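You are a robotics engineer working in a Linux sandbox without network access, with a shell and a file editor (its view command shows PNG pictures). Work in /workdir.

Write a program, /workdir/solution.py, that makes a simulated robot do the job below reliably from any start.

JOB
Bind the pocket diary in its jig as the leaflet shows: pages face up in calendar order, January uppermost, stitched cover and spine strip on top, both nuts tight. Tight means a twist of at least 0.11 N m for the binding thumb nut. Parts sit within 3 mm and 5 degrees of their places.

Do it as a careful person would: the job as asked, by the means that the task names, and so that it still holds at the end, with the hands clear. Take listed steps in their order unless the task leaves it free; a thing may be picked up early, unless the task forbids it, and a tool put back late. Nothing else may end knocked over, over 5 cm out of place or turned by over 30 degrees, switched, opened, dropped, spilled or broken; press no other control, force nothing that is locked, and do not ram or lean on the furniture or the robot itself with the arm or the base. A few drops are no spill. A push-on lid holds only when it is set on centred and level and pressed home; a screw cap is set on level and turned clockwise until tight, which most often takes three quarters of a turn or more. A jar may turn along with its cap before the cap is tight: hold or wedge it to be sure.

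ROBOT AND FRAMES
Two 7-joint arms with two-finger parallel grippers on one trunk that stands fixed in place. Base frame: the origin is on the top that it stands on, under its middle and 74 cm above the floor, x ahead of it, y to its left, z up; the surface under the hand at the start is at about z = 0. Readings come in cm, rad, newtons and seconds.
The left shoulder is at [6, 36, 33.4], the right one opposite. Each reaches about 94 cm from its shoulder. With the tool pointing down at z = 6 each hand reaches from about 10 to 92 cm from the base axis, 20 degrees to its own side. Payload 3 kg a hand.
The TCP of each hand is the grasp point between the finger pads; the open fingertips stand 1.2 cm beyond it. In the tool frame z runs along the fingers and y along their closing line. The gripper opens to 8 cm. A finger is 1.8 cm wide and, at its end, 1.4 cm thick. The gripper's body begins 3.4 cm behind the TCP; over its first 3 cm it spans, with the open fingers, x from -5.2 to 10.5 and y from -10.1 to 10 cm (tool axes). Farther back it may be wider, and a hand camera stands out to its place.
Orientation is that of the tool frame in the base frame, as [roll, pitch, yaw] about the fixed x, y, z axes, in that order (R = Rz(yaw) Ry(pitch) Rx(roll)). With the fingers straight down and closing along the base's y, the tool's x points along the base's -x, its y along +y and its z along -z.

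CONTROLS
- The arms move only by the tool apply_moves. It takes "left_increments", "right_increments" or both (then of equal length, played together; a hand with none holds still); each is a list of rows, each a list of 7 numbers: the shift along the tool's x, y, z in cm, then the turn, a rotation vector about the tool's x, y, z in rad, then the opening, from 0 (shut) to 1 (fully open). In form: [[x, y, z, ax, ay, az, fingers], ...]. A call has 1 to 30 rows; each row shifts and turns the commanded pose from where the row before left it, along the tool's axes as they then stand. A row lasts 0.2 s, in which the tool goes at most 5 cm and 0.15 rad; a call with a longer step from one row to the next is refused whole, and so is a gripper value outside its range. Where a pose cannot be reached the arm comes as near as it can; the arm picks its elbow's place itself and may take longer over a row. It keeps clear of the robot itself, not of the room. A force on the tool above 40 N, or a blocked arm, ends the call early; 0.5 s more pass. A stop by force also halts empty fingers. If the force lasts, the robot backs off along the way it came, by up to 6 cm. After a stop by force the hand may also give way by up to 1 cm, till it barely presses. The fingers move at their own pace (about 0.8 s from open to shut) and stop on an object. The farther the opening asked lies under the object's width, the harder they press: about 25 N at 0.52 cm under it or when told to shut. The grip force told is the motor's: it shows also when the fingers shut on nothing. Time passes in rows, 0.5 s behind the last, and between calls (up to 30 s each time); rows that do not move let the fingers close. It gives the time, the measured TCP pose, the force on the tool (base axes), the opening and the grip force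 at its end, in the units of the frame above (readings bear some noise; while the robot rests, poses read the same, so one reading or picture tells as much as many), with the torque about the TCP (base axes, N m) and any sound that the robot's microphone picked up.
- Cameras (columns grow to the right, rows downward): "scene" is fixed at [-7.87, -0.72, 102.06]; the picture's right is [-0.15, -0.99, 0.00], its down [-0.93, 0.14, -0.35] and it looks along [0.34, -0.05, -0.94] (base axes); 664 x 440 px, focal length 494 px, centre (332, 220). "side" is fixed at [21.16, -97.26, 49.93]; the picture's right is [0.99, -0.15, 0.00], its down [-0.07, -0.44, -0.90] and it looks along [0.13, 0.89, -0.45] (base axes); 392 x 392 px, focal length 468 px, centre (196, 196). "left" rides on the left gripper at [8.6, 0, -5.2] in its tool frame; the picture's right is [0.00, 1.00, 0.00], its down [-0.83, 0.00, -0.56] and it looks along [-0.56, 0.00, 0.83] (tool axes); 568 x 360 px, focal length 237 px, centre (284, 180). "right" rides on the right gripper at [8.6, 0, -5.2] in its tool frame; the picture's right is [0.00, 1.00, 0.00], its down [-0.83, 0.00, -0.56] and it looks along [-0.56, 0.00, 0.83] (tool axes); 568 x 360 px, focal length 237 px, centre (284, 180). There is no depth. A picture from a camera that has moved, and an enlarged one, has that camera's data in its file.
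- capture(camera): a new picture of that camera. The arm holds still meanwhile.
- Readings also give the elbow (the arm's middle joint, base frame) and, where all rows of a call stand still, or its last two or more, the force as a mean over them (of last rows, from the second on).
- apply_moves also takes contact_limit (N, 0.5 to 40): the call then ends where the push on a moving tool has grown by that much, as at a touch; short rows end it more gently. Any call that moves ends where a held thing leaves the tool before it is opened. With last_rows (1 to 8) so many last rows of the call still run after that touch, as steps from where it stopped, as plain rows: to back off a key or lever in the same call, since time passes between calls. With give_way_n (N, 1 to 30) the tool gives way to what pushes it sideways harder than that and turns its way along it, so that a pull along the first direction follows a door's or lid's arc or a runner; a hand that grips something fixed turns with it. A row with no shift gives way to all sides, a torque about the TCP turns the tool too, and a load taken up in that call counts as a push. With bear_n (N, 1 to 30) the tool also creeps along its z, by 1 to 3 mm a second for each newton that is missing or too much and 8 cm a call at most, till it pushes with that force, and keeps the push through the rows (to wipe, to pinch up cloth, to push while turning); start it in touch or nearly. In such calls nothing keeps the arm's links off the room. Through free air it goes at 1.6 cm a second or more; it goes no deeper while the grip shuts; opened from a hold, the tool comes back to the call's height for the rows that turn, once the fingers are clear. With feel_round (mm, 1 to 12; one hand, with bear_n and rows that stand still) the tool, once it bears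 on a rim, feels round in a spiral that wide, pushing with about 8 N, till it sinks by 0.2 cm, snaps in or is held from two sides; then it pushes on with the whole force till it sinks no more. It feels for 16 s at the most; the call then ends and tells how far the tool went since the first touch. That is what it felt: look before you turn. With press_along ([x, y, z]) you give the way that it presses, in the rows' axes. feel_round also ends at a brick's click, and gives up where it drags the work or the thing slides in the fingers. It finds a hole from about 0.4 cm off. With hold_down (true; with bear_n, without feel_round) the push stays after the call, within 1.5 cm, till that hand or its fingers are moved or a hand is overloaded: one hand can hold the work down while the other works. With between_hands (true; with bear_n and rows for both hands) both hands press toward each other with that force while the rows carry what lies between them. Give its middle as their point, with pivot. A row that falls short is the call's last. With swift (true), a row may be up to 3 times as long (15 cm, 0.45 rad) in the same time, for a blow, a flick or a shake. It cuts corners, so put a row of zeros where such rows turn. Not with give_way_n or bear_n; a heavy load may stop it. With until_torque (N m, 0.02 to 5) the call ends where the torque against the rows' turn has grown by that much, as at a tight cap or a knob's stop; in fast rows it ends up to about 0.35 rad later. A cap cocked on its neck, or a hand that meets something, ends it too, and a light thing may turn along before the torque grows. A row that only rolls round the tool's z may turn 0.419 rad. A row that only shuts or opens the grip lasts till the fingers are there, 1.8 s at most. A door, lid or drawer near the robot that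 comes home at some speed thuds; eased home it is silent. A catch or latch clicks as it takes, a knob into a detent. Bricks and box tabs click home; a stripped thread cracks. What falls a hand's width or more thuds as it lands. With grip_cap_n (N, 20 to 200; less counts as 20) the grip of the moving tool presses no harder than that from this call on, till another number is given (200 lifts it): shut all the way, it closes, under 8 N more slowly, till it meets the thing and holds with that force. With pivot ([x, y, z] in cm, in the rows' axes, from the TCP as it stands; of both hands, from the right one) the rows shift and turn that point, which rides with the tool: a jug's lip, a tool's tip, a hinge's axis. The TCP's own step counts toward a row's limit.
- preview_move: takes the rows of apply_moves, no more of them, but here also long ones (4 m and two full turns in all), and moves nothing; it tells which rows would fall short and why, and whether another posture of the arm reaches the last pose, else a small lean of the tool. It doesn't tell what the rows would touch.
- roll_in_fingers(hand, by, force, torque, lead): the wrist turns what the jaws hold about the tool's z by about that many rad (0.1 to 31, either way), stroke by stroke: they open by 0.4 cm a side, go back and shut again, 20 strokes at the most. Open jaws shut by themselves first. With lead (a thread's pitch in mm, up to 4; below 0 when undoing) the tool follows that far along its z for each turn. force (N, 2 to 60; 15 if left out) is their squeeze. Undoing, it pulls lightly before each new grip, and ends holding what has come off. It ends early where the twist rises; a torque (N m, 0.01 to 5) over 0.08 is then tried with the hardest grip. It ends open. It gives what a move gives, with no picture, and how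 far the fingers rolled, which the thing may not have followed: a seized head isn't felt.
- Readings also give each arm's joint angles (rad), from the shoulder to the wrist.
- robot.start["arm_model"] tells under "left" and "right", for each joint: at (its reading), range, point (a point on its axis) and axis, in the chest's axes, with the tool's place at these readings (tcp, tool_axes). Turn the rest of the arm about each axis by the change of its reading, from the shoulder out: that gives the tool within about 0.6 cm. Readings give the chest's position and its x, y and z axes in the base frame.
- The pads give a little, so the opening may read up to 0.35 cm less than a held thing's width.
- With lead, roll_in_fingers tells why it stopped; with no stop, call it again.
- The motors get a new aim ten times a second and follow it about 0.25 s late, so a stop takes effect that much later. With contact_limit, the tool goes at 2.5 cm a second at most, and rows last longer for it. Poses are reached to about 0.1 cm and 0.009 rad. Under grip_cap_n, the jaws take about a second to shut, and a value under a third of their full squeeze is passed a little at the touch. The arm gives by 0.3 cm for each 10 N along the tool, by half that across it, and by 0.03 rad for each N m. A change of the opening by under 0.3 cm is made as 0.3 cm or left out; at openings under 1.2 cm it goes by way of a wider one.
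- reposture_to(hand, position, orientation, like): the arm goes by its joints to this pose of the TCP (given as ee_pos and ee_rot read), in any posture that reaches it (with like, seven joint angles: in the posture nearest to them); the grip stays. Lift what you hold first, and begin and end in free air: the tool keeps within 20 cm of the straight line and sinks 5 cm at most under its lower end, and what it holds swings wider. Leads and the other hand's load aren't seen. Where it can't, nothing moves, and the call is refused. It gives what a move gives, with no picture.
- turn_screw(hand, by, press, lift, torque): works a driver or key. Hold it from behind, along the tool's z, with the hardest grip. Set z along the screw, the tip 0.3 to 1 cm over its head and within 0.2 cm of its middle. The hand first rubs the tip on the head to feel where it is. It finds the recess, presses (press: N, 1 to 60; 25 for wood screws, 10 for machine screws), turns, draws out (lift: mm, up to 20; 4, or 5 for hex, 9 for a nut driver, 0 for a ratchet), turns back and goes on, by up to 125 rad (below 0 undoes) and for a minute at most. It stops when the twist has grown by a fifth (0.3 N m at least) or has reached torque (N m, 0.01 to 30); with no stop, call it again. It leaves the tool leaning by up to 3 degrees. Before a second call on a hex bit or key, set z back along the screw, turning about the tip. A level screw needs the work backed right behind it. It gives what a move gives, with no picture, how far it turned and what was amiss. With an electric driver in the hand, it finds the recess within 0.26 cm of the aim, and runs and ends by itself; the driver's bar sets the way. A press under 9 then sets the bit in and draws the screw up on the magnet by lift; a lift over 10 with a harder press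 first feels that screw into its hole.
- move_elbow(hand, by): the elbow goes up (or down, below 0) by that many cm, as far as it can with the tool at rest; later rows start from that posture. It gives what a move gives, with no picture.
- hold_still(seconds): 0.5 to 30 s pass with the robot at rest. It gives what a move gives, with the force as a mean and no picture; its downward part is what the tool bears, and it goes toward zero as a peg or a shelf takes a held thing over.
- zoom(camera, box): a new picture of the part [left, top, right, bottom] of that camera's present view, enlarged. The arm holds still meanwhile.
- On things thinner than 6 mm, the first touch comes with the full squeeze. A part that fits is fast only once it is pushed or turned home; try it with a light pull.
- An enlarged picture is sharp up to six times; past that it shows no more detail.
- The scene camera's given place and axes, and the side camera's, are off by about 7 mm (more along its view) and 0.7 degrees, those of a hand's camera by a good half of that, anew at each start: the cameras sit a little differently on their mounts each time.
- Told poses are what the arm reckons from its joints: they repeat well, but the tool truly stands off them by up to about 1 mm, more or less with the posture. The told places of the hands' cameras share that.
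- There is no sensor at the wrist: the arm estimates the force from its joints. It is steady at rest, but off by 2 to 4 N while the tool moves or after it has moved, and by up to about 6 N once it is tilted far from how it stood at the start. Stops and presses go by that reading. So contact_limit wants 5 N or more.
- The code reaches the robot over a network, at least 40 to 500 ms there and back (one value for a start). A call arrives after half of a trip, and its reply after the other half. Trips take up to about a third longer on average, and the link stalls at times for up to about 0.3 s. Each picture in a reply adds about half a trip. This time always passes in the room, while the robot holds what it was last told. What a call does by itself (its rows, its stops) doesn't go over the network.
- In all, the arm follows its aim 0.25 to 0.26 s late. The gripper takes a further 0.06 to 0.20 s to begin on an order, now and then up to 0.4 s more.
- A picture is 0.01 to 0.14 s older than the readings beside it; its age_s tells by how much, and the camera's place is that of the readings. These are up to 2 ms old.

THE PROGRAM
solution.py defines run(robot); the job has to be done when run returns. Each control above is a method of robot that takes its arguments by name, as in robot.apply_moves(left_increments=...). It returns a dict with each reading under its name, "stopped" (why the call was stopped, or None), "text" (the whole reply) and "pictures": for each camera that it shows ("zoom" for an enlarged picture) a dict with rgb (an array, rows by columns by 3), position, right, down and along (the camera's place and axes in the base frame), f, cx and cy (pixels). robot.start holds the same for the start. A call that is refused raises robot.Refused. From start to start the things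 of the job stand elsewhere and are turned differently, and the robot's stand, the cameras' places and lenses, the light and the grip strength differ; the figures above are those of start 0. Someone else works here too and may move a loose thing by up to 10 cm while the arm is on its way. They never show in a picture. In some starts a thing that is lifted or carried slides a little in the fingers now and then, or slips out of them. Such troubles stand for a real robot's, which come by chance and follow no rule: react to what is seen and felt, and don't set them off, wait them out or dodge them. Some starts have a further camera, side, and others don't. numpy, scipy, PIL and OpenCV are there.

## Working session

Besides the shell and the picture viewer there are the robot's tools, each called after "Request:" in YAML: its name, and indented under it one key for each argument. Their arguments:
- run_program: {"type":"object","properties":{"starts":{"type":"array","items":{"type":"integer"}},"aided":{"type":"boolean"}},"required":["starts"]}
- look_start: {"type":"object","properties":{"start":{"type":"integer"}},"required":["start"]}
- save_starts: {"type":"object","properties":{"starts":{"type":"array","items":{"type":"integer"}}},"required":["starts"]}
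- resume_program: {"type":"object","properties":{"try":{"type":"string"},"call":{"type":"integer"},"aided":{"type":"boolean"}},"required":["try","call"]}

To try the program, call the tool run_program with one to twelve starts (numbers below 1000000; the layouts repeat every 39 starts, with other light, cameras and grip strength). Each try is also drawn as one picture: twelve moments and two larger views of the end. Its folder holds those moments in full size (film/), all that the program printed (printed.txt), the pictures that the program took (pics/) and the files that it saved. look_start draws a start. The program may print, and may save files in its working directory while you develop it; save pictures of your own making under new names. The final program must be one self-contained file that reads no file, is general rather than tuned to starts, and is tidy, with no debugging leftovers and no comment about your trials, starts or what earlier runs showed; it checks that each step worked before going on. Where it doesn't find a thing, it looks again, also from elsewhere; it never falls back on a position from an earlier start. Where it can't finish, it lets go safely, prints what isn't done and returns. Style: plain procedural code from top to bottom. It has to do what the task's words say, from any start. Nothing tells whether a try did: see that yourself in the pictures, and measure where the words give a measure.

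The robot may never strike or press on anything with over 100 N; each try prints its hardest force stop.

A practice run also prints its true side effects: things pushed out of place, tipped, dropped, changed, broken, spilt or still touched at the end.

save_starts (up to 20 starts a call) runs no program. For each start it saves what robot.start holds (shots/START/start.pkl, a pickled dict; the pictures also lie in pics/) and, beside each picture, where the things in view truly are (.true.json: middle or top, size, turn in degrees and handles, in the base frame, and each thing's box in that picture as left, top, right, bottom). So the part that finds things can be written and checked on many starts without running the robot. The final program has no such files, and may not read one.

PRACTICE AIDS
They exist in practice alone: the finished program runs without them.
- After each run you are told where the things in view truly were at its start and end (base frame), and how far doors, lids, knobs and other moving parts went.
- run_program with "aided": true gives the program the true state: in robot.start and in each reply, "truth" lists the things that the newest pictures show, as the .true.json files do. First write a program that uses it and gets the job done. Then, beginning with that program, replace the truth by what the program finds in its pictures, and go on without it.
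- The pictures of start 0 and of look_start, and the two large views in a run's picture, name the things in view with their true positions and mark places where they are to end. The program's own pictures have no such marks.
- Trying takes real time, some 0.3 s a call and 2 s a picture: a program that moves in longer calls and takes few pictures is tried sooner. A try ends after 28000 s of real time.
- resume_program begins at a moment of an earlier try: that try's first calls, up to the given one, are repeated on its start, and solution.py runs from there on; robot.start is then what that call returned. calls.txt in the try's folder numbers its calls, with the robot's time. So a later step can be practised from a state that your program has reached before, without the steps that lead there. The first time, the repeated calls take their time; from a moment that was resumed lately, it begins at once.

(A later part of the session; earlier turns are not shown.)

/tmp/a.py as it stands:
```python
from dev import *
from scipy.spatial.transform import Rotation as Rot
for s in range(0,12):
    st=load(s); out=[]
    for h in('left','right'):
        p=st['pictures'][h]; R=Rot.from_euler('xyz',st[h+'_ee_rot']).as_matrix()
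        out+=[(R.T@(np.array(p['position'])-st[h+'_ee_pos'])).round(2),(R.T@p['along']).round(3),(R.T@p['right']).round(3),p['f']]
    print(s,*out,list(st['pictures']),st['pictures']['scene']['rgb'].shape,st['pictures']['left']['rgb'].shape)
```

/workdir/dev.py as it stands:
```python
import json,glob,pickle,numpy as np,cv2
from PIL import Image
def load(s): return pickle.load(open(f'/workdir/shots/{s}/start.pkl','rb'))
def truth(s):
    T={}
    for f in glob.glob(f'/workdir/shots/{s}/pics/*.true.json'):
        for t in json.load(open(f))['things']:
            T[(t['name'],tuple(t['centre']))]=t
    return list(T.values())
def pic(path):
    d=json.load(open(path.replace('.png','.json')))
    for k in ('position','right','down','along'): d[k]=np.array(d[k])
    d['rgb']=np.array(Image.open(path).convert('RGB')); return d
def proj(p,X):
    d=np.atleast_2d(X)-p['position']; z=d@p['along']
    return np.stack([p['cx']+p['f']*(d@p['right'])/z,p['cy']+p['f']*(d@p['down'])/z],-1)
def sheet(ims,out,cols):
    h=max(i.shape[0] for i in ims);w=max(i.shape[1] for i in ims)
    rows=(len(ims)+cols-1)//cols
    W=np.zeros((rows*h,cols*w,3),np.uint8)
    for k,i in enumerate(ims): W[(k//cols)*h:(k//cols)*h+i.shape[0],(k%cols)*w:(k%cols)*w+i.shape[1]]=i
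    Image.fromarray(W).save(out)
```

View /workdir/view/a.png

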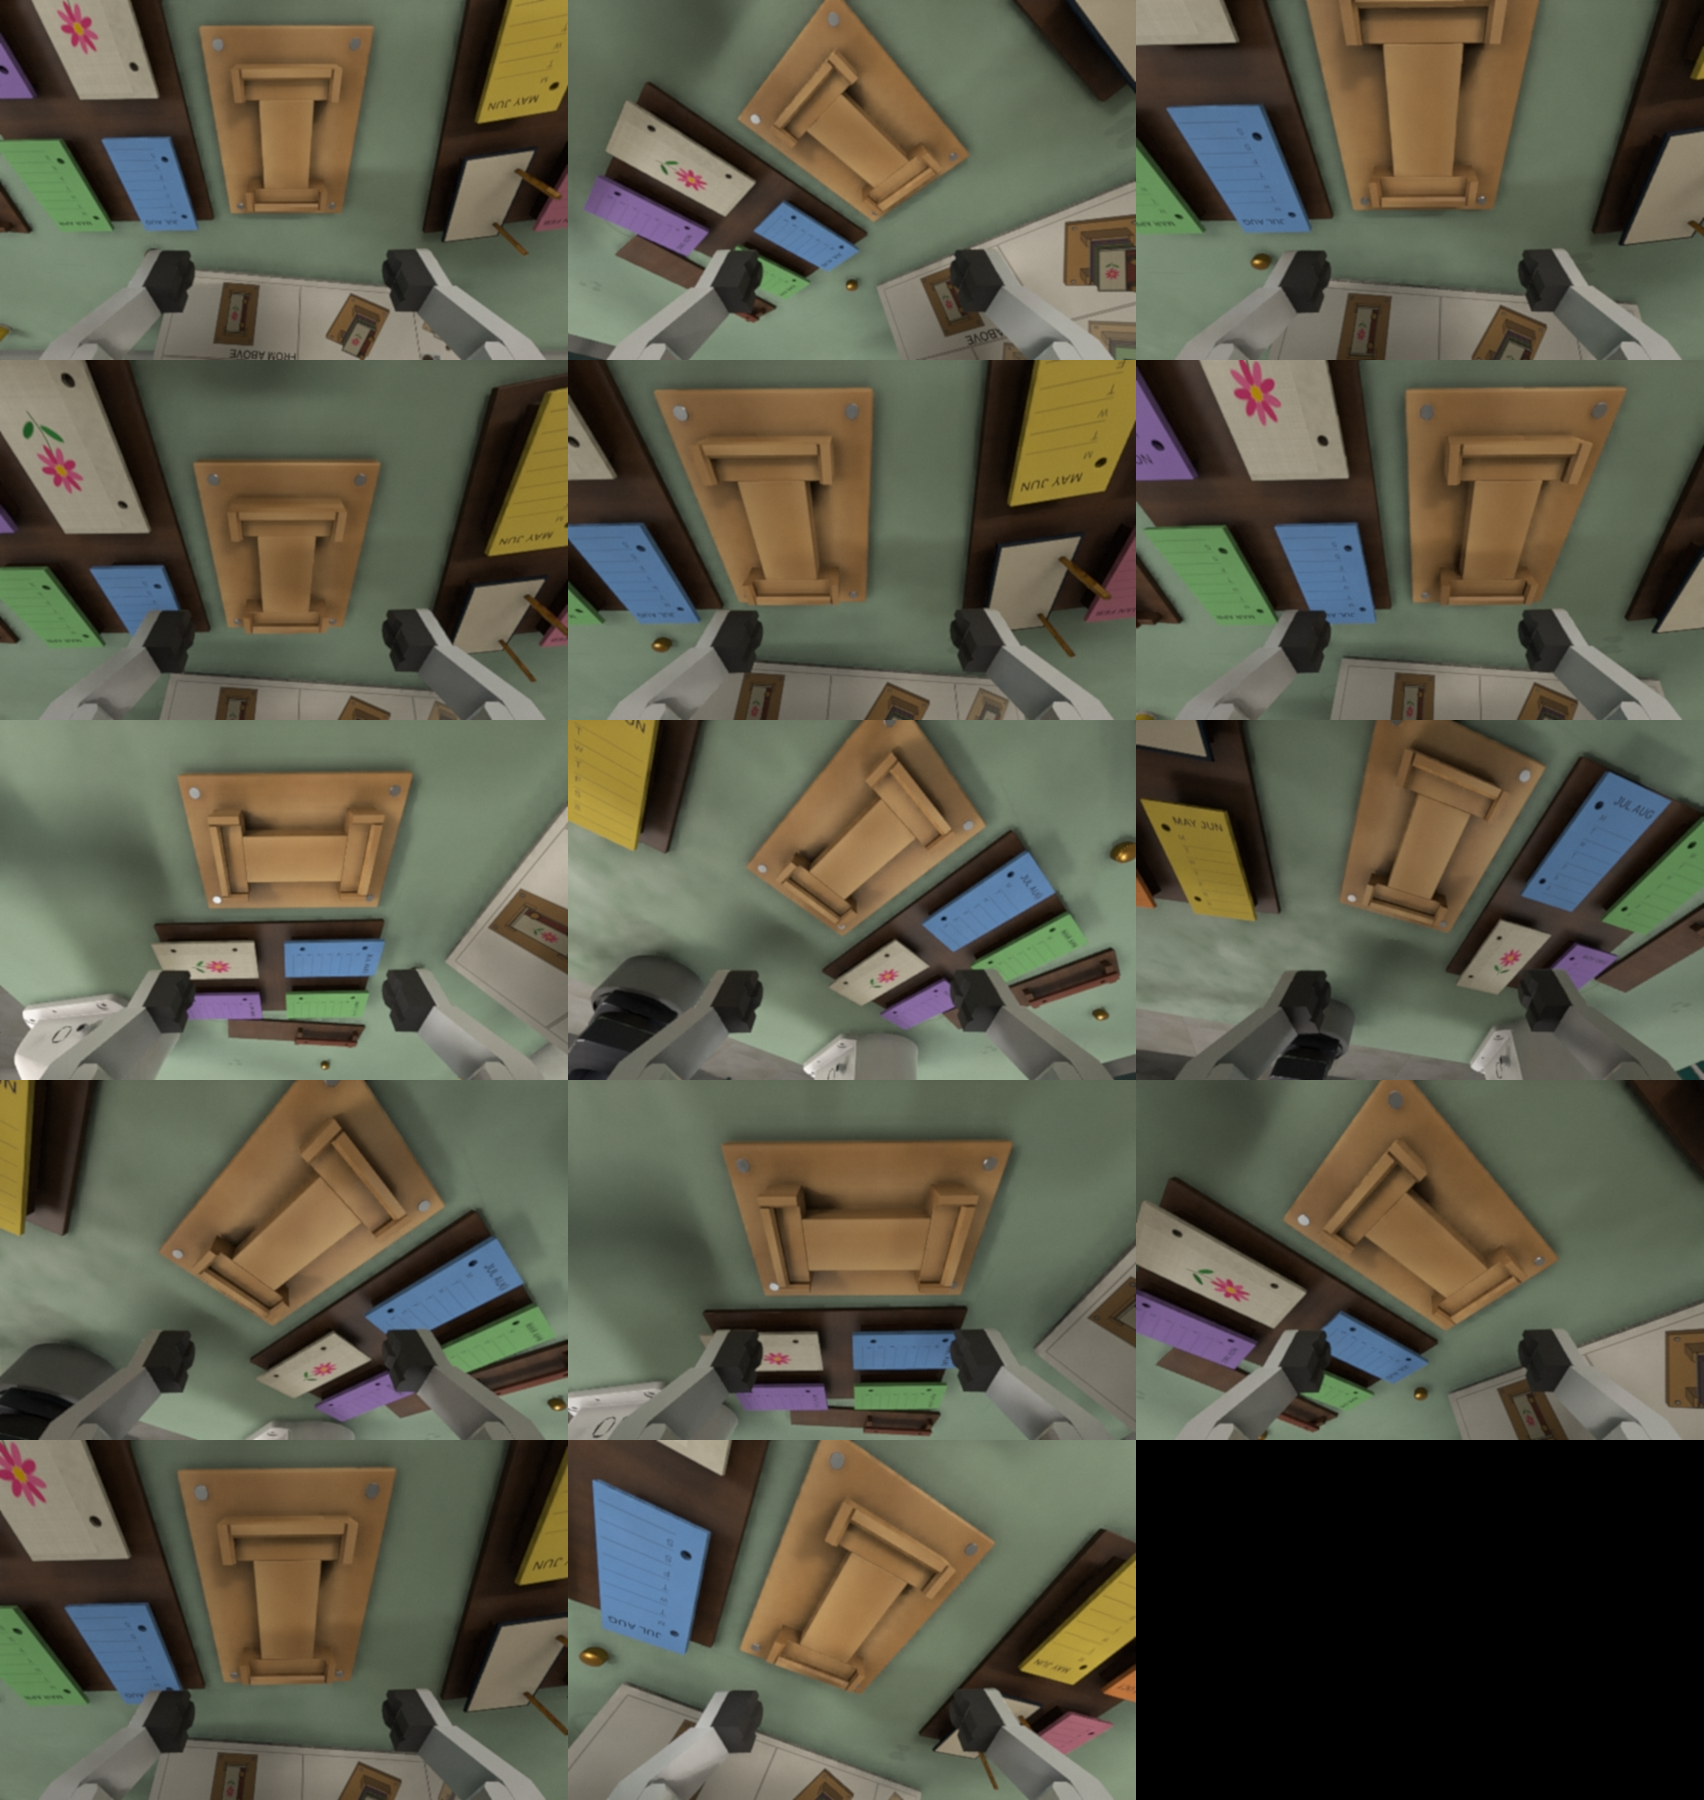

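```bash
cd /workdir; echo $PYTHONPATH; cp /tmp/a.py t0.py; python t0.py; cat > src/vis.py <<'E'
import cv2
import numpy as np
from scipy.ndimage import map_coordinates
from scipy.spatial.transform import Rotation

# Colours as log(R/G), log(B/G) and log brightness, each relative to the table mat.
COLOURS = {
    'mat': (0, 0, 0), 'wood': (.66, -.47, .1), 'brown': (.45, -.05, -.7), 'steel': (.2, .12, .1),
    'back cover': (.2, .03, .3), 'purple': (.36, .6, .03), 'orange': (.6, -.44, -.04),
    'blue': (-.2, .46, .02), 'yellow': (.26, -.68, .11), 'green': (-.23, -.29, -.06),
    'pink': (.6, .31, .17), 'front cover': (.25, .06, .27), 'strip': (.66, -.06, -.6),
    'nut': (.41, -.56, -.24)}


def frame(position, rotation=np.eye(3)):
    pose = np.eye(4)
    pose[:3, :3], pose[:3, 3] = rotation, position
    return pose


def shift(x=0., y=0., z=0., rx=0., ry=0., rz=0.):
    return frame([x, y, z], Rotation.from_rotvec([rx, ry, rz]).as_matrix())


def carry(pose, points):
    return np.asarray(points) @ pose[:3, :3].T + pose[:3, 3]


def block(length, width, low, high):
    return np.array([[x * length / 2, y * width / 2, z] for x in (-1, 1) for y in (-1, 1) for z in (low, high)])


def lathe(profile, x=0., y=0.):
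    turn = np.linspace(0, 2 * np.pi, 32, endpoint=False)
    return np.vstack([np.c_[x + r * np.cos(turn), y + r * np.sin(turn), np.full(32, z)] for r, z in profile])


def pixels(view, points):
    """Array indices (column, row) of points given in the camera's frame."""
    return points[:, :2] / np.maximum(points[:, 2:], .5) * view['f'] + view['centre']


def sample(image, at):
    return cv2.remap(image, at[..., 0].astype(np.float32), at[..., 1].astype(np.float32), cv2.INTER_LINEAR)


def chroma(rgb):
    logs = np.log(rgb + 4)
    return np.stack([logs[..., 0] - logs[..., 1], logs[..., 2] - logs[..., 1], logs.mean(-1)], -1)


def outline(view, solid, to_camera, spacing=5):
    """Points along the silhouette of a convex solid, with their pixels and outward normals."""
    corners = pixels(view, carry(to_camera, solid))
    hull = cv2.convexHull(corners.astype(np.float32), returnPoints=False)[:, 0]
    hull = np.r_[hull, hull[0]]
    sides = np.diff(corners[hull], axis=0)
    lengths = np.linalg.norm(sides, axis=1) + 1e-9
    along = np.r_[0, np.cumsum(lengths)]
    steps = np.linspace(0, along[-1], int(np.clip(along[-1] / spacing, 12, 200)), endpoint=False)
    points = np.stack([np.interp(steps, along, c) for c in solid[hull].T], 1)
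    normals = (sides[:, ::-1] * [1, -1] / lengths[:, None])[np.searchsorted(along, steps, 'right') - 1]
    return points, pixels(view, carry(to_camera, points)), normals
E
cat > t1.py <<'E'
import pickle,glob,sys
exec(open('src/vis.py').read())
from dev import *
def matcol(rgb):
    F=chroma(cv2.blur(rgb.astype(np.float32),(3,3))).reshape(-1,3)
    F=F[(F[:,2]>3.6)&(F[:,0]<-.02)&(F[:,1]<0)]
    H,ea,eb=np.histogram2d(F[:,0],F[:,1],60,[[-.6,0],[-.6,0]]); H=cv2.GaussianBlur(H,(0,0),1.5)
    i,j=np.unravel_index(H.argmax(),H.shape); near=np.hypot(F[:,0]-ea[i]-.005,F[:,1]-eb[j]-.005)<.05
    return np.median(F[near],0)
for f,pts in[('runs/005_start0/x_jig0.pkl',{'wood':(285,45),'wood2':(285,130),'screw':(217,44),'screw2':(355,44),'brown':(180,120),'brown2':(450,130),'cream':(485,190),'front':(125,60),'blue':(145,170),'green':(40,170),'yellow':(510,60),'finger':(120,320),'pad':(165,280),'leaf':(290,320),'post':(540,182)}),
  ('runs/011_start0/x_spine2.pkl',{'strip':(278,200),'strip2':(278,320),'rest':(250,70),'board':(480,30),'nut':(45,75),'nut2':(487,168),'leaf':(520,230)}),
  ('runs/011_start0/x_spine5.pkl',{'strip':(143,180),'purple':(100,160),'wood':(112,40),'screw':(33,42),'screw2':(190,42),'post':(143,140),'rest':(380,150)}),
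  ('runs/010_start0/x_orange0.pkl',{'orange':(285,200)}),('runs/010_start0/x_pink0.pkl',{'pink':(285,200)})]:
    p=pickle.load(open(f,'rb')); m=matcol(p['rgb']); F=chroma(cv2.blur(p['rgb'].astype(np.float32),(3,3)))-m
    print(f,m.round(2),{k:F[y,x].round(2).tolist() for k,(x,y) in pts.items()})
E
python t1.py | sed 's/0000[0-9]*//g; s/9999[0-9]*//g'
```

```text
0 [ 8.58 -0.   -5.38] [-0.563  0.     0.826] [0. 1. 0.] 236.9 [ 8.68 -0.05 -5.26] [-0.564 -0.001  0.826] [-0.     1.     0.001] 236.9 ['scene', 'right', 'left', 'side'] (440, 664, 3) (360, 568, 3)
1 [ 8.66  0.01 -5.28] [-0.563  0.001  0.827] [ 0.001  1.    -0.001] 236.9 [ 8.61 -0.04 -5.23] [-0.562  0.     0.827] [0. 1. 0.] 236.9 ['scene', 'right', 'left', 'side'] (440, 664, 3) (360, 568, 3)
2 [ 8.61  0.01 -5.3 ] [-0.561 -0.001  0.828] [-0.001  1.     0.   ] 236.9 [ 8.73 -0.   -5.24] [-0.561 -0.001  0.828] [0.    1.    0.001] 236.9 ['scene', 'right', 'left', 'side'] (440, 664, 3) (360, 568, 3)
3 [ 8.65  0.03 -5.28] [-0.562 -0.001  0.827] [-0.001  1.     0.001] 236.9 [ 8.64 -0.06 -5.26] [-0.562 -0.002  0.827] [-0.001  1.     0.001] 236.9 ['scene', 'right', 'left', 'side'] (440, 664, 3) (360, 568, 3)
4 [ 8.63  0.02 -5.32] [-0.562  0.001  0.827] [ 0.     1.    -0.001] 236.9 [ 8.63 -0.05 -5.26] [-0.562 -0.002  0.827] [-0.002  1.     0.001] 236.9 ['scene', 'right', 'left', 'side'] (440, 664, 3) (360, 568, 3)
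5 [ 8.62  0.01 -5.33] [-0.562  0.001  0.827] [ 0.001  1.    -0.001] 236.9 [ 8.71  0.03 -5.26] [-0.561  0.002  0.828] [ 0.003  1.    -0.   ] 236.9 ['scene', 'right', 'left', 'side'] (440, 664, 3) (360, 568, 3)
6 [ 8.67  0.01 -5.31] [-0.562 -0.     0.827] [-0.  1. -0.] 236.9 [ 8.55 -0.02 -5.23] [-0.562  0.     0.827] [-0.     1.    -0.001] 236.9 ['scene', 'right', 'left', 'side'] (440, 664, 3) (360, 568, 3)
7 [ 8.63  0.   -5.28] [-0.562  0.001  0.827] [ 0.001  1.    -0.001] 236.9 [ 8.69  0.   -5.24] [-0.561  0.002  0.828] [ 0.001  1.    -0.001] 236.9 ['scene', 'right', 'left', 'side'] (440, 664, 3) (360, 568, 3)
8 [ 8.64 -0.01 -5.29] [-0.563 -0.001  0.826] [-0.  1.  0.] 236.9 [ 8.66  0.04 -5.23] [-0.563  0.001  0.827] [ 0.001  1.    -0.   ] 236.9 ['scene', 'right', 'left', 'side'] (440, 664, 3) (360, 568, 3)
9 [ 8.61  0.01 -5.33] [-0.563 -0.001  0.826] [-0.     1.     0.001] 236.9 [ 8.7  -0.   -5.26] [-0.563 -0.     0.826] [-0.     1.     0.001] 236.9 ['scene', 'right', 'left', 'side'] (440, 664, 3) (360, 568, 3)
10 [ 8.63 -0.03 -5.28] [-0.564  0.001  0.826] [0.002 1.    0.   ] 236.9 [ 8.66  0.06 -5.24] [-0.563  0.     0.826] [0.002 1.    0.001] 236.9 ['scene', 'right', 'left', 'side'] (440, 664, 3) (360, 568, 3)
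11 [ 8.61 -0.01 -5.32] [-0.562  0.     0.827] [0.001 1.    0.   ] 236.9 [ 8.69 -0.04 -5.25] [-0.562  0.     0.827] [0.001 1.    0.001] 236.9 ['scene', 'right', 'left', 'side'] (440, 664, 3) (360, 568, 3)
runs/005_start0/x_jig0.pkl [-0.11 -0.19  4.65] {'wood': [0.38, -0.23, -0.05], 'wood2': [0.38, -0.28, 0.03], 'screw': [0.10, 0.15, 0.17], 'screw2': [0.12, 0.11, -0.05], 'brown': [0.37, -0.05, -0.66], 'brown2': [0.43, -0.17, -1.17], 'cream': [0.18, 0.00, 0.17], 'front': [0.15, 0.03, 0.33], 'blue': [-0.2, 0.44, 0.12], 'green': [-0.23, -0.27, 0.10], 'yellow': [0.27, -0.73, -0.03], 'finger': [0.14, 0.10, 0.18], 'pad': [0.14, 0.10, -0.97], 'leaf': [0.17, 0.07, 0.2], 'post': [0.55, -1.00, -1.15]}
runs/011_start0/x_spine2.pkl [-0.1  -0.19  4.75] {'strip': [0.64, -0.09, -0.8], 'strip2': [0.52, -0.05, -1.05], 'rest': [0.36, -0.00, -0.62], 'board': [0.43, -0.1, -0.85], 'nut': [0.28, -0.4, 0.4], 'nut2': [0.46, -0.83, -0.87], 'leaf': [0.18, 0.05, 0.11]}
runs/011_start0/x_spine5.pkl [-0.09 -0.21  4.57] {'strip': [0.50, -0.31, -1.53], 'purple': [0.37, -0.03, -0.62], 'wood': [0.37, -0.01, -0.73], 'screw': [0.34, -0.00, -0.54], 'screw2': [0.40, -0.28, -0.23], 'post': [0.37, -0.05, -0.62], 'rest': [0.0, -0.0, 0.05]}
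runs/010_start0/x_orange0.pkl [-0.08 -0.21  4.44] {'orange': [0.6, -0.43, 0.1]}
runs/010_start0/x_pink0.pkl [-0.09 -0.22  4.41] {'pink': [0.57, 0.34, 0.37]}
```

```bash
cd /workdir; cat > src/vis.py <<'E'
import cv2
import numpy as np
from numpy.linalg import inv, norm
from scipy.ndimage import uniform_filter1d
from scipy.spatial.transform import Rotation

# Colours as log(R/G), log(B/G) and log brightness relative to the table mat, then their tolerances.
COLOURS = {
    'mat': (0, 0, -.2, .1, .12, 1.2),
    'wood': (.4, -.28, -.1, .13, .14, .8),
    'steel': (.13, .11, .1, .14, .17, 1.2),
    'back cover': (.19, .02, .2, .1, .12, .7),
    'purple': (.36, .58, -.15, .17, .22, 1),
    'orange': (.62, -.46, -.15, .14, .2, 1),
    'blue': (-.2, .45, -.1, .17, .2, 1),
    'yellow': (.26, -.72, -.05, .14, .24, 1),
    'green': (-.23, -.29, -.1, .15, .17, 1),
    'pink': (.59, .32, 0, .16, .17, 1),
    'front cover': (.18, .03, .2, .1, .12, .7),
    'strip': (.64, -.08, -.8, .15, .17, .9),
    'nut': (.42, -.7, -.4, .25, .42, 1.4)}


def frame(position, rotation=np.eye(3)):
    pose = np.eye(4)
    pose[:3, :3], pose[:3, 3] = rotation, position
    return pose


def shift(x=0., y=0., z=0., rx=0., ry=0., rz=0.):
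    return frame([x, y, z], Rotation.from_rotvec([rx, ry, rz]).as_matrix())


def carry(pose, points):
    return np.asarray(points) @ pose[:3, :3].T + pose[:3, 3]


def block(length, width, low, high):
    return np.array([[x * length / 2, y * width / 2, z] for x in (-1, 1) for y in (-1, 1) for z in (low, high)])


def lathe(profile, x=0., y=0.):
    turn = np.linspace(0, 2 * np.pi, 32, endpoint=False)
    return np.vstack([np.c_[x + r * np.cos(turn), y + r * np.sin(turn), np.full(32, z)] for r, z in profile])


def pixels(view, points):
    """Array indices (column, row) of points given in the camera's frame."""
    return points[..., :2] / np.maximum(points[..., 2:], .5) * view['f'] + view['centre']


def sample(image, at):
    return cv2.remap(image, at[..., 0].astype(np.float32), at[..., 1].astype(np.float32), cv2.INTER_LINEAR)


def chroma(rgb):
    logs = np.log(rgb + 4)
    return np.stack([logs[..., 0] - logs[..., 1], logs[..., 2] - logs[..., 1], logs.mean(-1)], -1)


def mat_colour(rgb):
    """The commonest greenish colour of a picture."""
    tones = chroma(cv2.blur(rgb, (3, 3))).reshape(-1, 3)
    tones = tones[tones[:, 2] > 3.6]
    counts, a, b = np.histogram2d(tones[:, 0], tones[:, 1], 60, [[-.4, .0], [-.45, .0]])
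    i, j = np.unravel_index(cv2.GaussianBlur(counts, (0, 0), 2).argmax(), counts.shape)
    return np.median(tones[np.hypot(tones[:, 0] - a[i], tones[:, 1] - b[j]) < .05], 0)


def likeness(view, rgb, colour):
    tone = np.array(COLOURS[colour])
    return 1 / (1 + (((chroma(rgb) - view['mat'] - tone[:3]) / tone[3:]) ** 2).sum(-1) ** 2)


def outline(view, solid, to_camera):
    """Points along the silhouette of a convex solid, with their pixels and outward normals."""
    corners = pixels(view, carry(to_camera, solid))
    hull = cv2.convexHull(corners.astype(np.float32), returnPoints=False)[:, 0]
    hull = np.r_[hull, hull[0]]
    sides = np.diff(corners[hull], axis=0)
    lengths = norm(sides, axis=1) + 1e-9
    along = np.r_[0, np.cumsum(lengths)]
    steps = np.linspace(0, along[-1], int(np.clip(along[-1] / 5, 12, 200)), endpoint=False)
    points = np.stack([np.interp(steps, along, c) for c in solid[hull].T], 1)
    normals = (sides[:, ::-1] * [1, -1] / lengths[:, None])[np.searchsorted(along, steps, 'right') - 1]
    return points, pixels(view, carry(to_camera, points)), normals


def find_edges(view, solid, colour, to_camera, reach):
    """Search across a solid's expected outline for the step from its colour to another."""
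    points, at, normals = outline(view, solid, to_camera)
    clear = sample(view['clear'], at[None])[0] > .99
    points, at, normals = points[clear], at[clear], normals[clear]
    if not clear.any():
        return points, at, normals, np.zeros(0)
    steps = np.arange(-reach - 5, reach + 5.1, .5)
    line = at[:, None] + steps[:, None] * normals[:, None]
    rgb = np.mean([sample(view['rgb'], line + k * normals[:, None, ::-1] * [1, -1]) for k in (-2, -1, 0, 1, 2)], 0)
    slope = norm(np.gradient(uniform_filter1d(rgb, 3, axis=1), axis=1), axis=2)
    inside = likeness(view, uniform_filter1d(rgb, 4, axis=1), colour)
    drop = np.clip(np.roll(inside, 6, 1) - np.roll(inside, -6, 1), 0, 1)
    peak = (slope >= np.roll(slope, 1, 1)) & (slope >= np.roll(slope, -1, 1)) & (abs(steps) <= reach)
    score = drop * np.sqrt(slope) * peak * (sample(view['clear'], line) > .99)
    row, best = np.arange(len(at)), score.argmax(1)
    before, top, after = (slope[row, np.clip(best + k, 0, len(steps) - 1)] for k in (-1, 0, 1))
    offset = steps[best] + .25 * np.clip((after - before) / (2 * top - before - after + 1e-6), -1, 1)
    weight = (score[row, best] > 0) * np.clip(drop[row, best] / .4, 0, 1) ** 2
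    return points, at + offset[:, None] * normals, normals, weight


def fit(views, model, place, slack, reaches=(20, 10, 5, 3)):
    """Find the numbers x, each about as large as its slack, with which place(x, view) lays the model's
    outlines on the pictures. Also gives the share of those outlines that the pictures confirm."""
    slack = np.maximum(slack, 1e-6)
    x = np.zeros(len(slack))
    for reach in reaches:
        edges = [[np.concatenate(part) for part in zip(*[find_edges(v, *solid, place(x, v), reach) for solid in model])]
                 for v in views]
        weight = np.concatenate([e[3] for e in edges])

        def misfit(x):
            return np.concatenate([((pixels(v, carry(place(x, v), points)) - at) * normals).sum(1)
                                   for v, (points, at, normals, _) in zip(views, edges)])

        for scale in (1, .5, .3, .2, .2):
            miss = misfit(x)
            slopes = np.stack([misfit(x + d) - miss for d in np.diag(slack) * 1e-3], 1) * 1e3
            trust = weight / (1 + (miss / (scale * reach)) ** 2) ** 2 / (.2 * reach + .9) ** 2
            x = x - slack * np.linalg.solve(slopes.T * trust @ slopes + np.eye(len(x)), slopes.T @ (trust * miss) + x / slack)
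    return x, float(np.sum(weight * (abs(misfit(x)) < 1.5)) / max(len(weight), 12))
E
cat > vdev.py <<'E'
import pickle,glob,sys
exec(open('src/vis.py').read())
from dev import *
np.set_printoptions(precision=3,suppress=True,linewidth=200)
FING=[np.array([[x,y,z] for x in(-1,1) for y,z in[(0,1.3),(1.6,1.3),(0,-1)]]),np.array([[x,y,z] for x in(-1.2,1.2) for y,z in[(0,-.8),(1.7,1),(3.3,-3.4),(0,-3.4)]])]
def mkview(p,C=np.eye(4),mat=None):
    if isinstance(p,str): p=pickle.load(open(p,'rb'))
    rgb=p['rgb'].astype(np.float32); R=Rotation.from_matrix(np.array([p['right'],p['down'],p['along']]).T).as_matrix()
    v=dict(rgb=rgb,f=p['f'],centre=np.array([p['cx'],p['cy']])-.5,told=frame(p['position'],R),truth=p.get('truth'))
    v['camera']=v['told']@C; v['mat']=mat_colour(rgb) if mat is None else mat
    clear=np.zeros(rgb.shape[:2],np.float32); clear[3:-3,3:-3]=1
    if 'tool' in p:
        v['tool']=frame(*p['tool'])
        for s in(-1,1):
            for F in FING:
                uv=pixels(v,carry(inv(v['camera'])@v['tool'],(F+[0,p['width']/2-.15,0])*[1,s,1]))
                cv2.fillConvexPoly(clear,cv2.convexHull(uv.astype(np.int32)),0)
    v['clear']=clear
    return v
def draw(v,model,T,reach=3,k=2):
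    im=cv2.resize((v['rgb']*(.7+.3*v['clear'][...,None])).astype(np.uint8),None,fx=k,fy=k,interpolation=cv2.INTER_CUBIC)
    for s,c in model:
        for u in outline(v,s,T)[1]: cv2.circle(im,tuple(np.round((u+.5)*k-.5).astype(int).tolist()),0,(0,255,255),-1)
        P,at,n,w=find_edges(v,s,c,T,reach)
        for u,ww in zip(at,w):
            if ww>.3: cv2.circle(im,tuple(np.round((u+.5)*k-.5).astype(int).tolist()),1,(255,0,0),-1)
    return im
E
cat > t2.py <<'E'
from vdev import *
import time
V=[mkview(f'runs/005_start0/x_jig{i}.pkl') for i in range(14)]
print(np.array([v['mat'] for v in V]).std(0))
J0=shift(31.7,-5,0)
plate=[(block(17,12,0,1),'wood')]; scr=[(lathe([(.35,1),(.35,1.1)],a*7.38,b*4.8),'steel') for a in(-1,1) for b in(-1,1)]
def pl(x,v): return inv(v['told']@shift(*x[:6]))@J0@shift(x[6],x[7],0,0,0,x[8])@np.diag([1+x[9],1+x[10],1+x[11],1])
for nm,M,sl in[('plate',plate,[.03,.03,.3]),('scr',scr,[.03,.03,1e-6]),('both',plate+scr,[0,0,0])]:
    t=time.time(); x,sh=fit(V,M,pl,np.array([.3]*3+[.01]*3+[1,1,.05]+sl)); print(nm,x,sh,time.time()-t)
sheet([draw(V[i],plate+scr,pl(x,V[i])) for i in(0,5,10,13)],'view/a.png',2)
E
python t2.py
```

```text
[0.003 0.008 0.081]
plate [-0.168 -0.325  1.195 -0.004 -0.002  0.006  0.068  0.012  0.    -0.004 -0.007 -0.99 ] 0.9072748568216377 0.5231518745422363
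scr [-0.135  0.109  0.418 -0.006 -0.002  0.004  0.081  0.014  0.002  0.004  0.002  0.   ] 0.8489368043882796 0.49642229080200195
both [-0.173  0.221  0.283 -0.004 -0.002  0.007  0.078  0.016  0.     0.    -0.    -0.   ] 0.8149583488038316 0.7281591892242432
```

View /workdir/view/a.png

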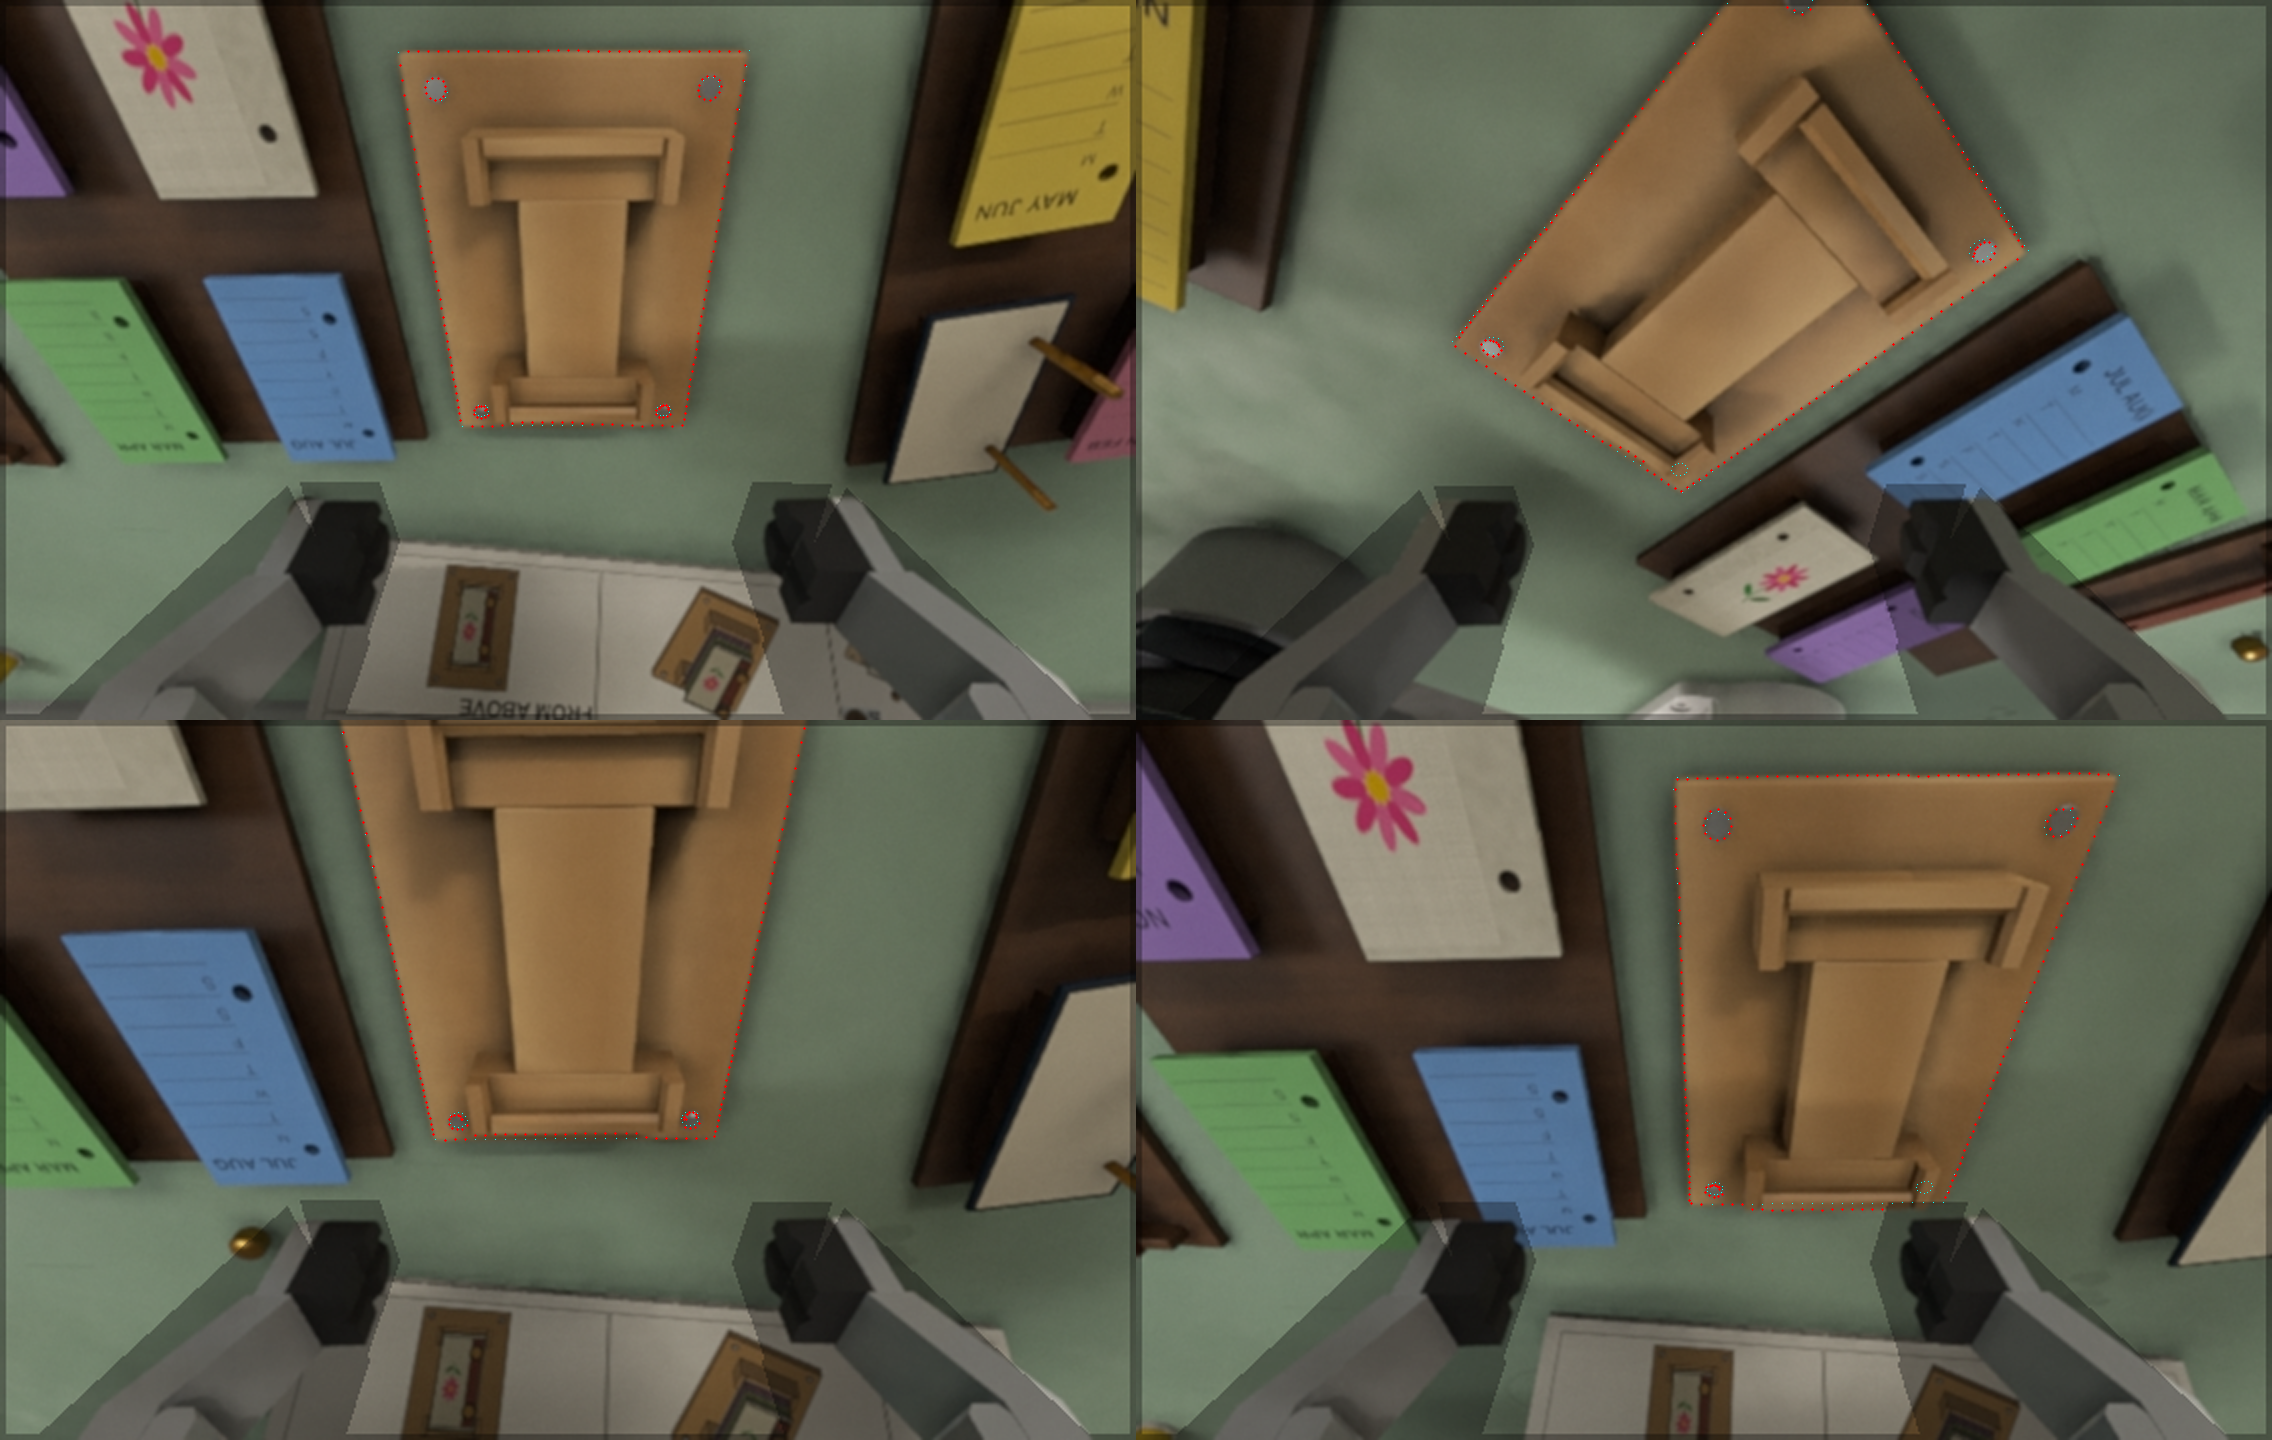

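```bash
cd /workdir; python - <<'E'
s=open('vdev.py').read()
s=s.replace("FING=[np.array([[x,y,z] for x in(-1,1) for y,z in[(0,1.3),(1.6,1.3),(0,-1)]]),np.array([[x,y,z] for x in(-1.2,1.2) for y,z in[(0,-.8),(1.7,1),(3.3,-3.4),(0,-3.4)]])]",
"FING=[np.array([[x,y,z] for x in(-1,1) for y,z in[(0,1.25),(1.6,1.25),(0,-1),(1.6,-1)]]),np.array([[x,y,z] for x in(-1.1,1.1) for y,z in[(.7,-.8),(1.7,1),(3.5,-3.4),(2,-3.4)]])]")
open('vdev.py','w').write(s)
E
cat > t2.py <<'E'
from vdev import *
V=[mkview(f'runs/005_start0/x_jig{i}.pkl') for i in range(14)]
TR={t['name'].split()[0]:t for t in truth(0)}
def tp(t): return shift(*t['centre'][:2],t['foot_top_z'][0],0,0,np.radians(t['yaw']+90))
names=['blue','green','yellow']
VV=[dict(v,k=k) for v in V for k in range(3)]
# one colour per view
import builtins
_fe=find_edges
def fe(v,s,c,T,r): return _fe(v,s,names[v['k']] if 'k' in v else c,T,r)
import vdev; vdev.find_edges=fe
def pl(x,v): k=v['k']; return inv(v['told']@shift(*x[:6]))@tp(TR[names[k]])@shift(x[8+3*k],x[9+3*k],0,0,0,x[10+3*k])@np.diag([1+x[6],1+x[7],1,1])
for sl in(0,.02):
    x,sh=fit(VV,[(block(10.4,5.5,0,.4),'')],pl,np.array([.3]*3+[.01]*3+[sl,sl]+[.5,.5,.03]*3)); print(x,sh)
    if sl==0: C=shift(*x[:6])
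np.save('CL0.npy',C)
J0=shift(31.7,-5,0)
plate=[(block(17,12,0,1),'wood')]; scr=[(lathe([(.35,1),(.35,1.1)],a*7.38,b*4.8),'steel') for a in(-1,1) for b in(-1,1)]
def pl(x,v): return inv(v['told']@C)@J0@shift(x[0],x[1],0,0,0,x[2])@np.diag([1+x[3],1+x[4],1+x[5],1])
for nm,M,sl in[('plate',plate,[.03,.03,.3]),('scr',scr,[.03,.03,.3])]:
    x,sh=fit(V,M,pl,np.array([1,1,.05]+sl)); print(nm,x,sh)
out=[]
for f,pose in[('back0',tp(TR['back'])),('back5',shift(31.6,-5,2.6)),('purple5',shift(31.6,-5,2.6))]:
    v=mkview(f'runs/010_start0/x_{f}.pkl',C); M=[(block(10.4,5.4,.3,.3),'back cover')]
    def pl(x,v): return inv(v['camera'])@pose@shift(x[0],x[1],0,0,0,x[2])@np.diag([1+x[3],1+x[4],1,1])
    x,sh=fit([v],M,pl,np.array([1,1,.05,.05,.05])); print(f,x,sh); out.append(draw(v,M,pl(x,v)))
    def pl(x,v): return inv(v['camera'])@J0@shift(x[0],x[1],0,0,0,x[2])
    if f!='back0': print('  jig',fit([v],plate+scr,pl,np.array([1,1,.05])))
sheet(out[:2],'view/a.png',2)
E
python t2.py
```

```text
[-0.177  0.129  0.446 -0.005 -0.001  0.006 -0.     0.     0.247  0.054 -0.003  0.159  0.086 -0.003  0.147 -0.032  0.013] 0.9216687376300213
[-0.18   0.134  0.46  -0.005 -0.001  0.006 -0.003  0.001  0.237  0.062 -0.003  0.15   0.097 -0.002  0.167 -0.04   0.013] 0.9186343645877286
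plate [ 0.075  0.015  0.002 -0.004 -0.005 -0.124] 0.8670076483011258
scr [ 0.076  0.007  0.001  0.003 -0.     0.009] 0.851091706586654
back0 [ 0.209 -0.088  0.009 -0.009 -0.02 ] 0.8726656207594123
back5 [ 0.232 -0.054  0.003 -0.009 -0.021] 0.925071315736085
  jig (array([ 0.074, -0.034, -0.   ]), 0.838875849010445)
purple5 [ 0.227  0.008  0.002 -0.008 -0.018] 0.9122455190007083
  jig (array([ 0.045, -0.091, -0.001]), 0.7900466970133141)
```

View /workdir/view/a.png

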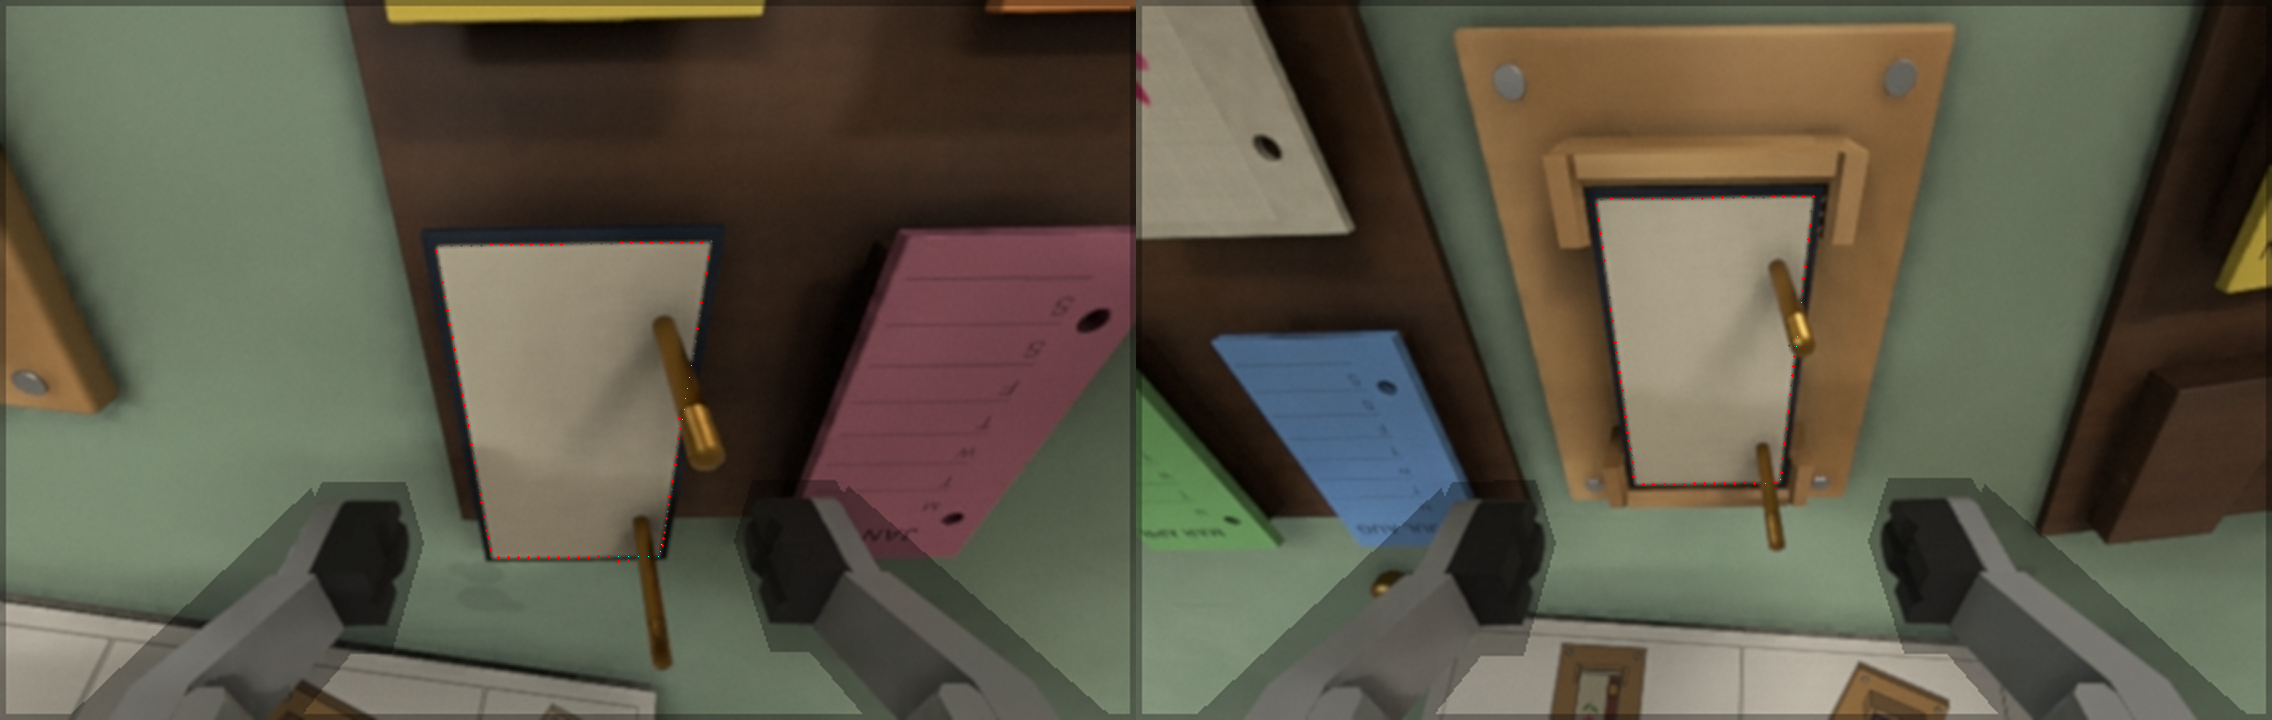

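```bash
cd /workdir; cat > t2.py <<'E'
from vdev import *
C=np.load('CL0.npy')
V=[mkview(f'runs/005_start0/x_jig{i}.pkl',C) for i in range(14)]
TR={t['name'].split()[0]:t for t in truth(0)}
def tp(t): return shift(*t['centre'][:2],t['foot_top_z'][0],0,0,np.radians(t['yaw']+90))
J0=shift(31.7,-5,0)
plate=[(np.vstack([block(17,12,.2,.8),block(16.6,11.6,0,1)]),'wood')]; scr=[(lathe([(.35,1),(.35,1.1)],a*7.4,b*4.8),'steel') for a in(-1,1) for b in(-1,1)]
def pl(x,v): return inv(v['told']@C)@J0@shift(x[0],x[1],x[5],0,0,x[2])@np.diag([1+x[3],1+x[4],1,1])
for nm,M,sl in[('plate',plate,[.03,.03,.3]),('scr',scr,[.03,.03,.3])]:
    x,sh=fit(V,M,pl,np.array([1,1,.05]+sl)); print(nm,x,sh)
def rect(v,T,z,L,W,s=100):
    xs=np.arange(-L/2,L/2,1/s)+.5/s; ys=np.arange(W/2,-W/2,-1/s)-.5/s
    P=np.stack([*np.meshgrid(xs,ys),np.full((len(ys),len(xs)),z)],-1)
    im=sample(v['rgb'],pixels(v,carry(inv(v['camera'])@T,P))).astype(np.uint8).copy()
    for X in(-3.3,3.3):
        cv2.circle(im,(int((X+L/2)*s),int((W/2-(1.9 if W>3 else 0))*s)),int(.3*s),(255,0,0),1)
    return im
out=[]
for f,n,c,M in[('blue0','blue','blue',block(10.4,5.5,0,.4)),('green0','green','green',block(10.4,5.5,0,.4)),('stitched0','stitched','front cover',block(10.8,5.8,0,.3)),('back0','back','back cover',block(10.3,5.3,.3,.3)),('spine0','spine','strip',block(10,1.5,0,.4))]:
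    v=mkview(f'runs/010_start0/x_{f}.pkl',C,V[0]['mat']); pose=tp(TR[n])
    def pl(x,v): return inv(v['camera'])@pose@shift(x[0],x[1],0,0,0,x[2])@np.diag([1+x[3],1+x[4],1,1])
    x,sh=fit([v],[(M,c)],pl,np.array([1,1,.05,.05,.05])); print(f,x,sh)
    out.append(rect(v,pose@shift(x[0],x[1],0,0,0,x[2]),M[:,2].max(),11.4,6.4 if n!='spine' else 2.4,90))
sheet(out,'view/a.png',2)
v=mkview(f'runs/010_start0/x_back5.pkl',C)
def post(r,X,Y,top): return lathe([(r,.4),(r,top-r),(r*.87,top-r*.5),(r*.5,top-r*.13),(.01,top)],X,Y)
pose=shift(31.83,-5.054,2.6,0,0,.003)
for r in(.2,.22,.25):
  for X in(-3.3,3.3):
    def pl(x,v): return inv(v['camera'])@pose@shift(x[0],x[1],x[2])
    print(r,X,fit([v],[(post(r,X,1.9,4.2),'nut')],pl,np.array([.3,.3,.3]),(5,3,3)))
E
python t2.py
```

```text
plate [ 0.072  0.014  0.002 -0.003 -0.005  0.074] 0.8612422290814163
scr [ 0.075  0.008  0.001 -0.    -0.     0.011] 0.8508467911804382
blue0 [ 0.219 -0.024 -0.001  0.002  0.007] 1.0
green0 [ 0.179 -0.01  -0.001  0.004  0.008] 0.9910714285714286
stitched0 [ 0.226 -0.119 -0.001  0.006  0.006] 1.0
back0 [ 0.209 -0.088  0.009  0.    -0.002] 0.8833816493248555
spine0 [ 0.238 -0.044 -0.004 -0.015  0.008] 0.9313244397197045
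0.2 -3.3 (array([-0.031, -0.034,  0.015]), 0.7619047619047619)
0.2 3.3 (array([-0.032,  0.008,  0.027]), 1.0)
0.22 -3.3 (array([-0.005,  0.003,  0.071]), 0.8741100442816467)
0.22 3.3 (array([-0.029,  0.001,  0.027]), 1.0)
0.25 -3.3 (array([-0.014,  0.016,  0.017]), 0.9090909090909091)
0.25 3.3 (array([ 0.021,  0.002, -0.007]), 1.0)
```

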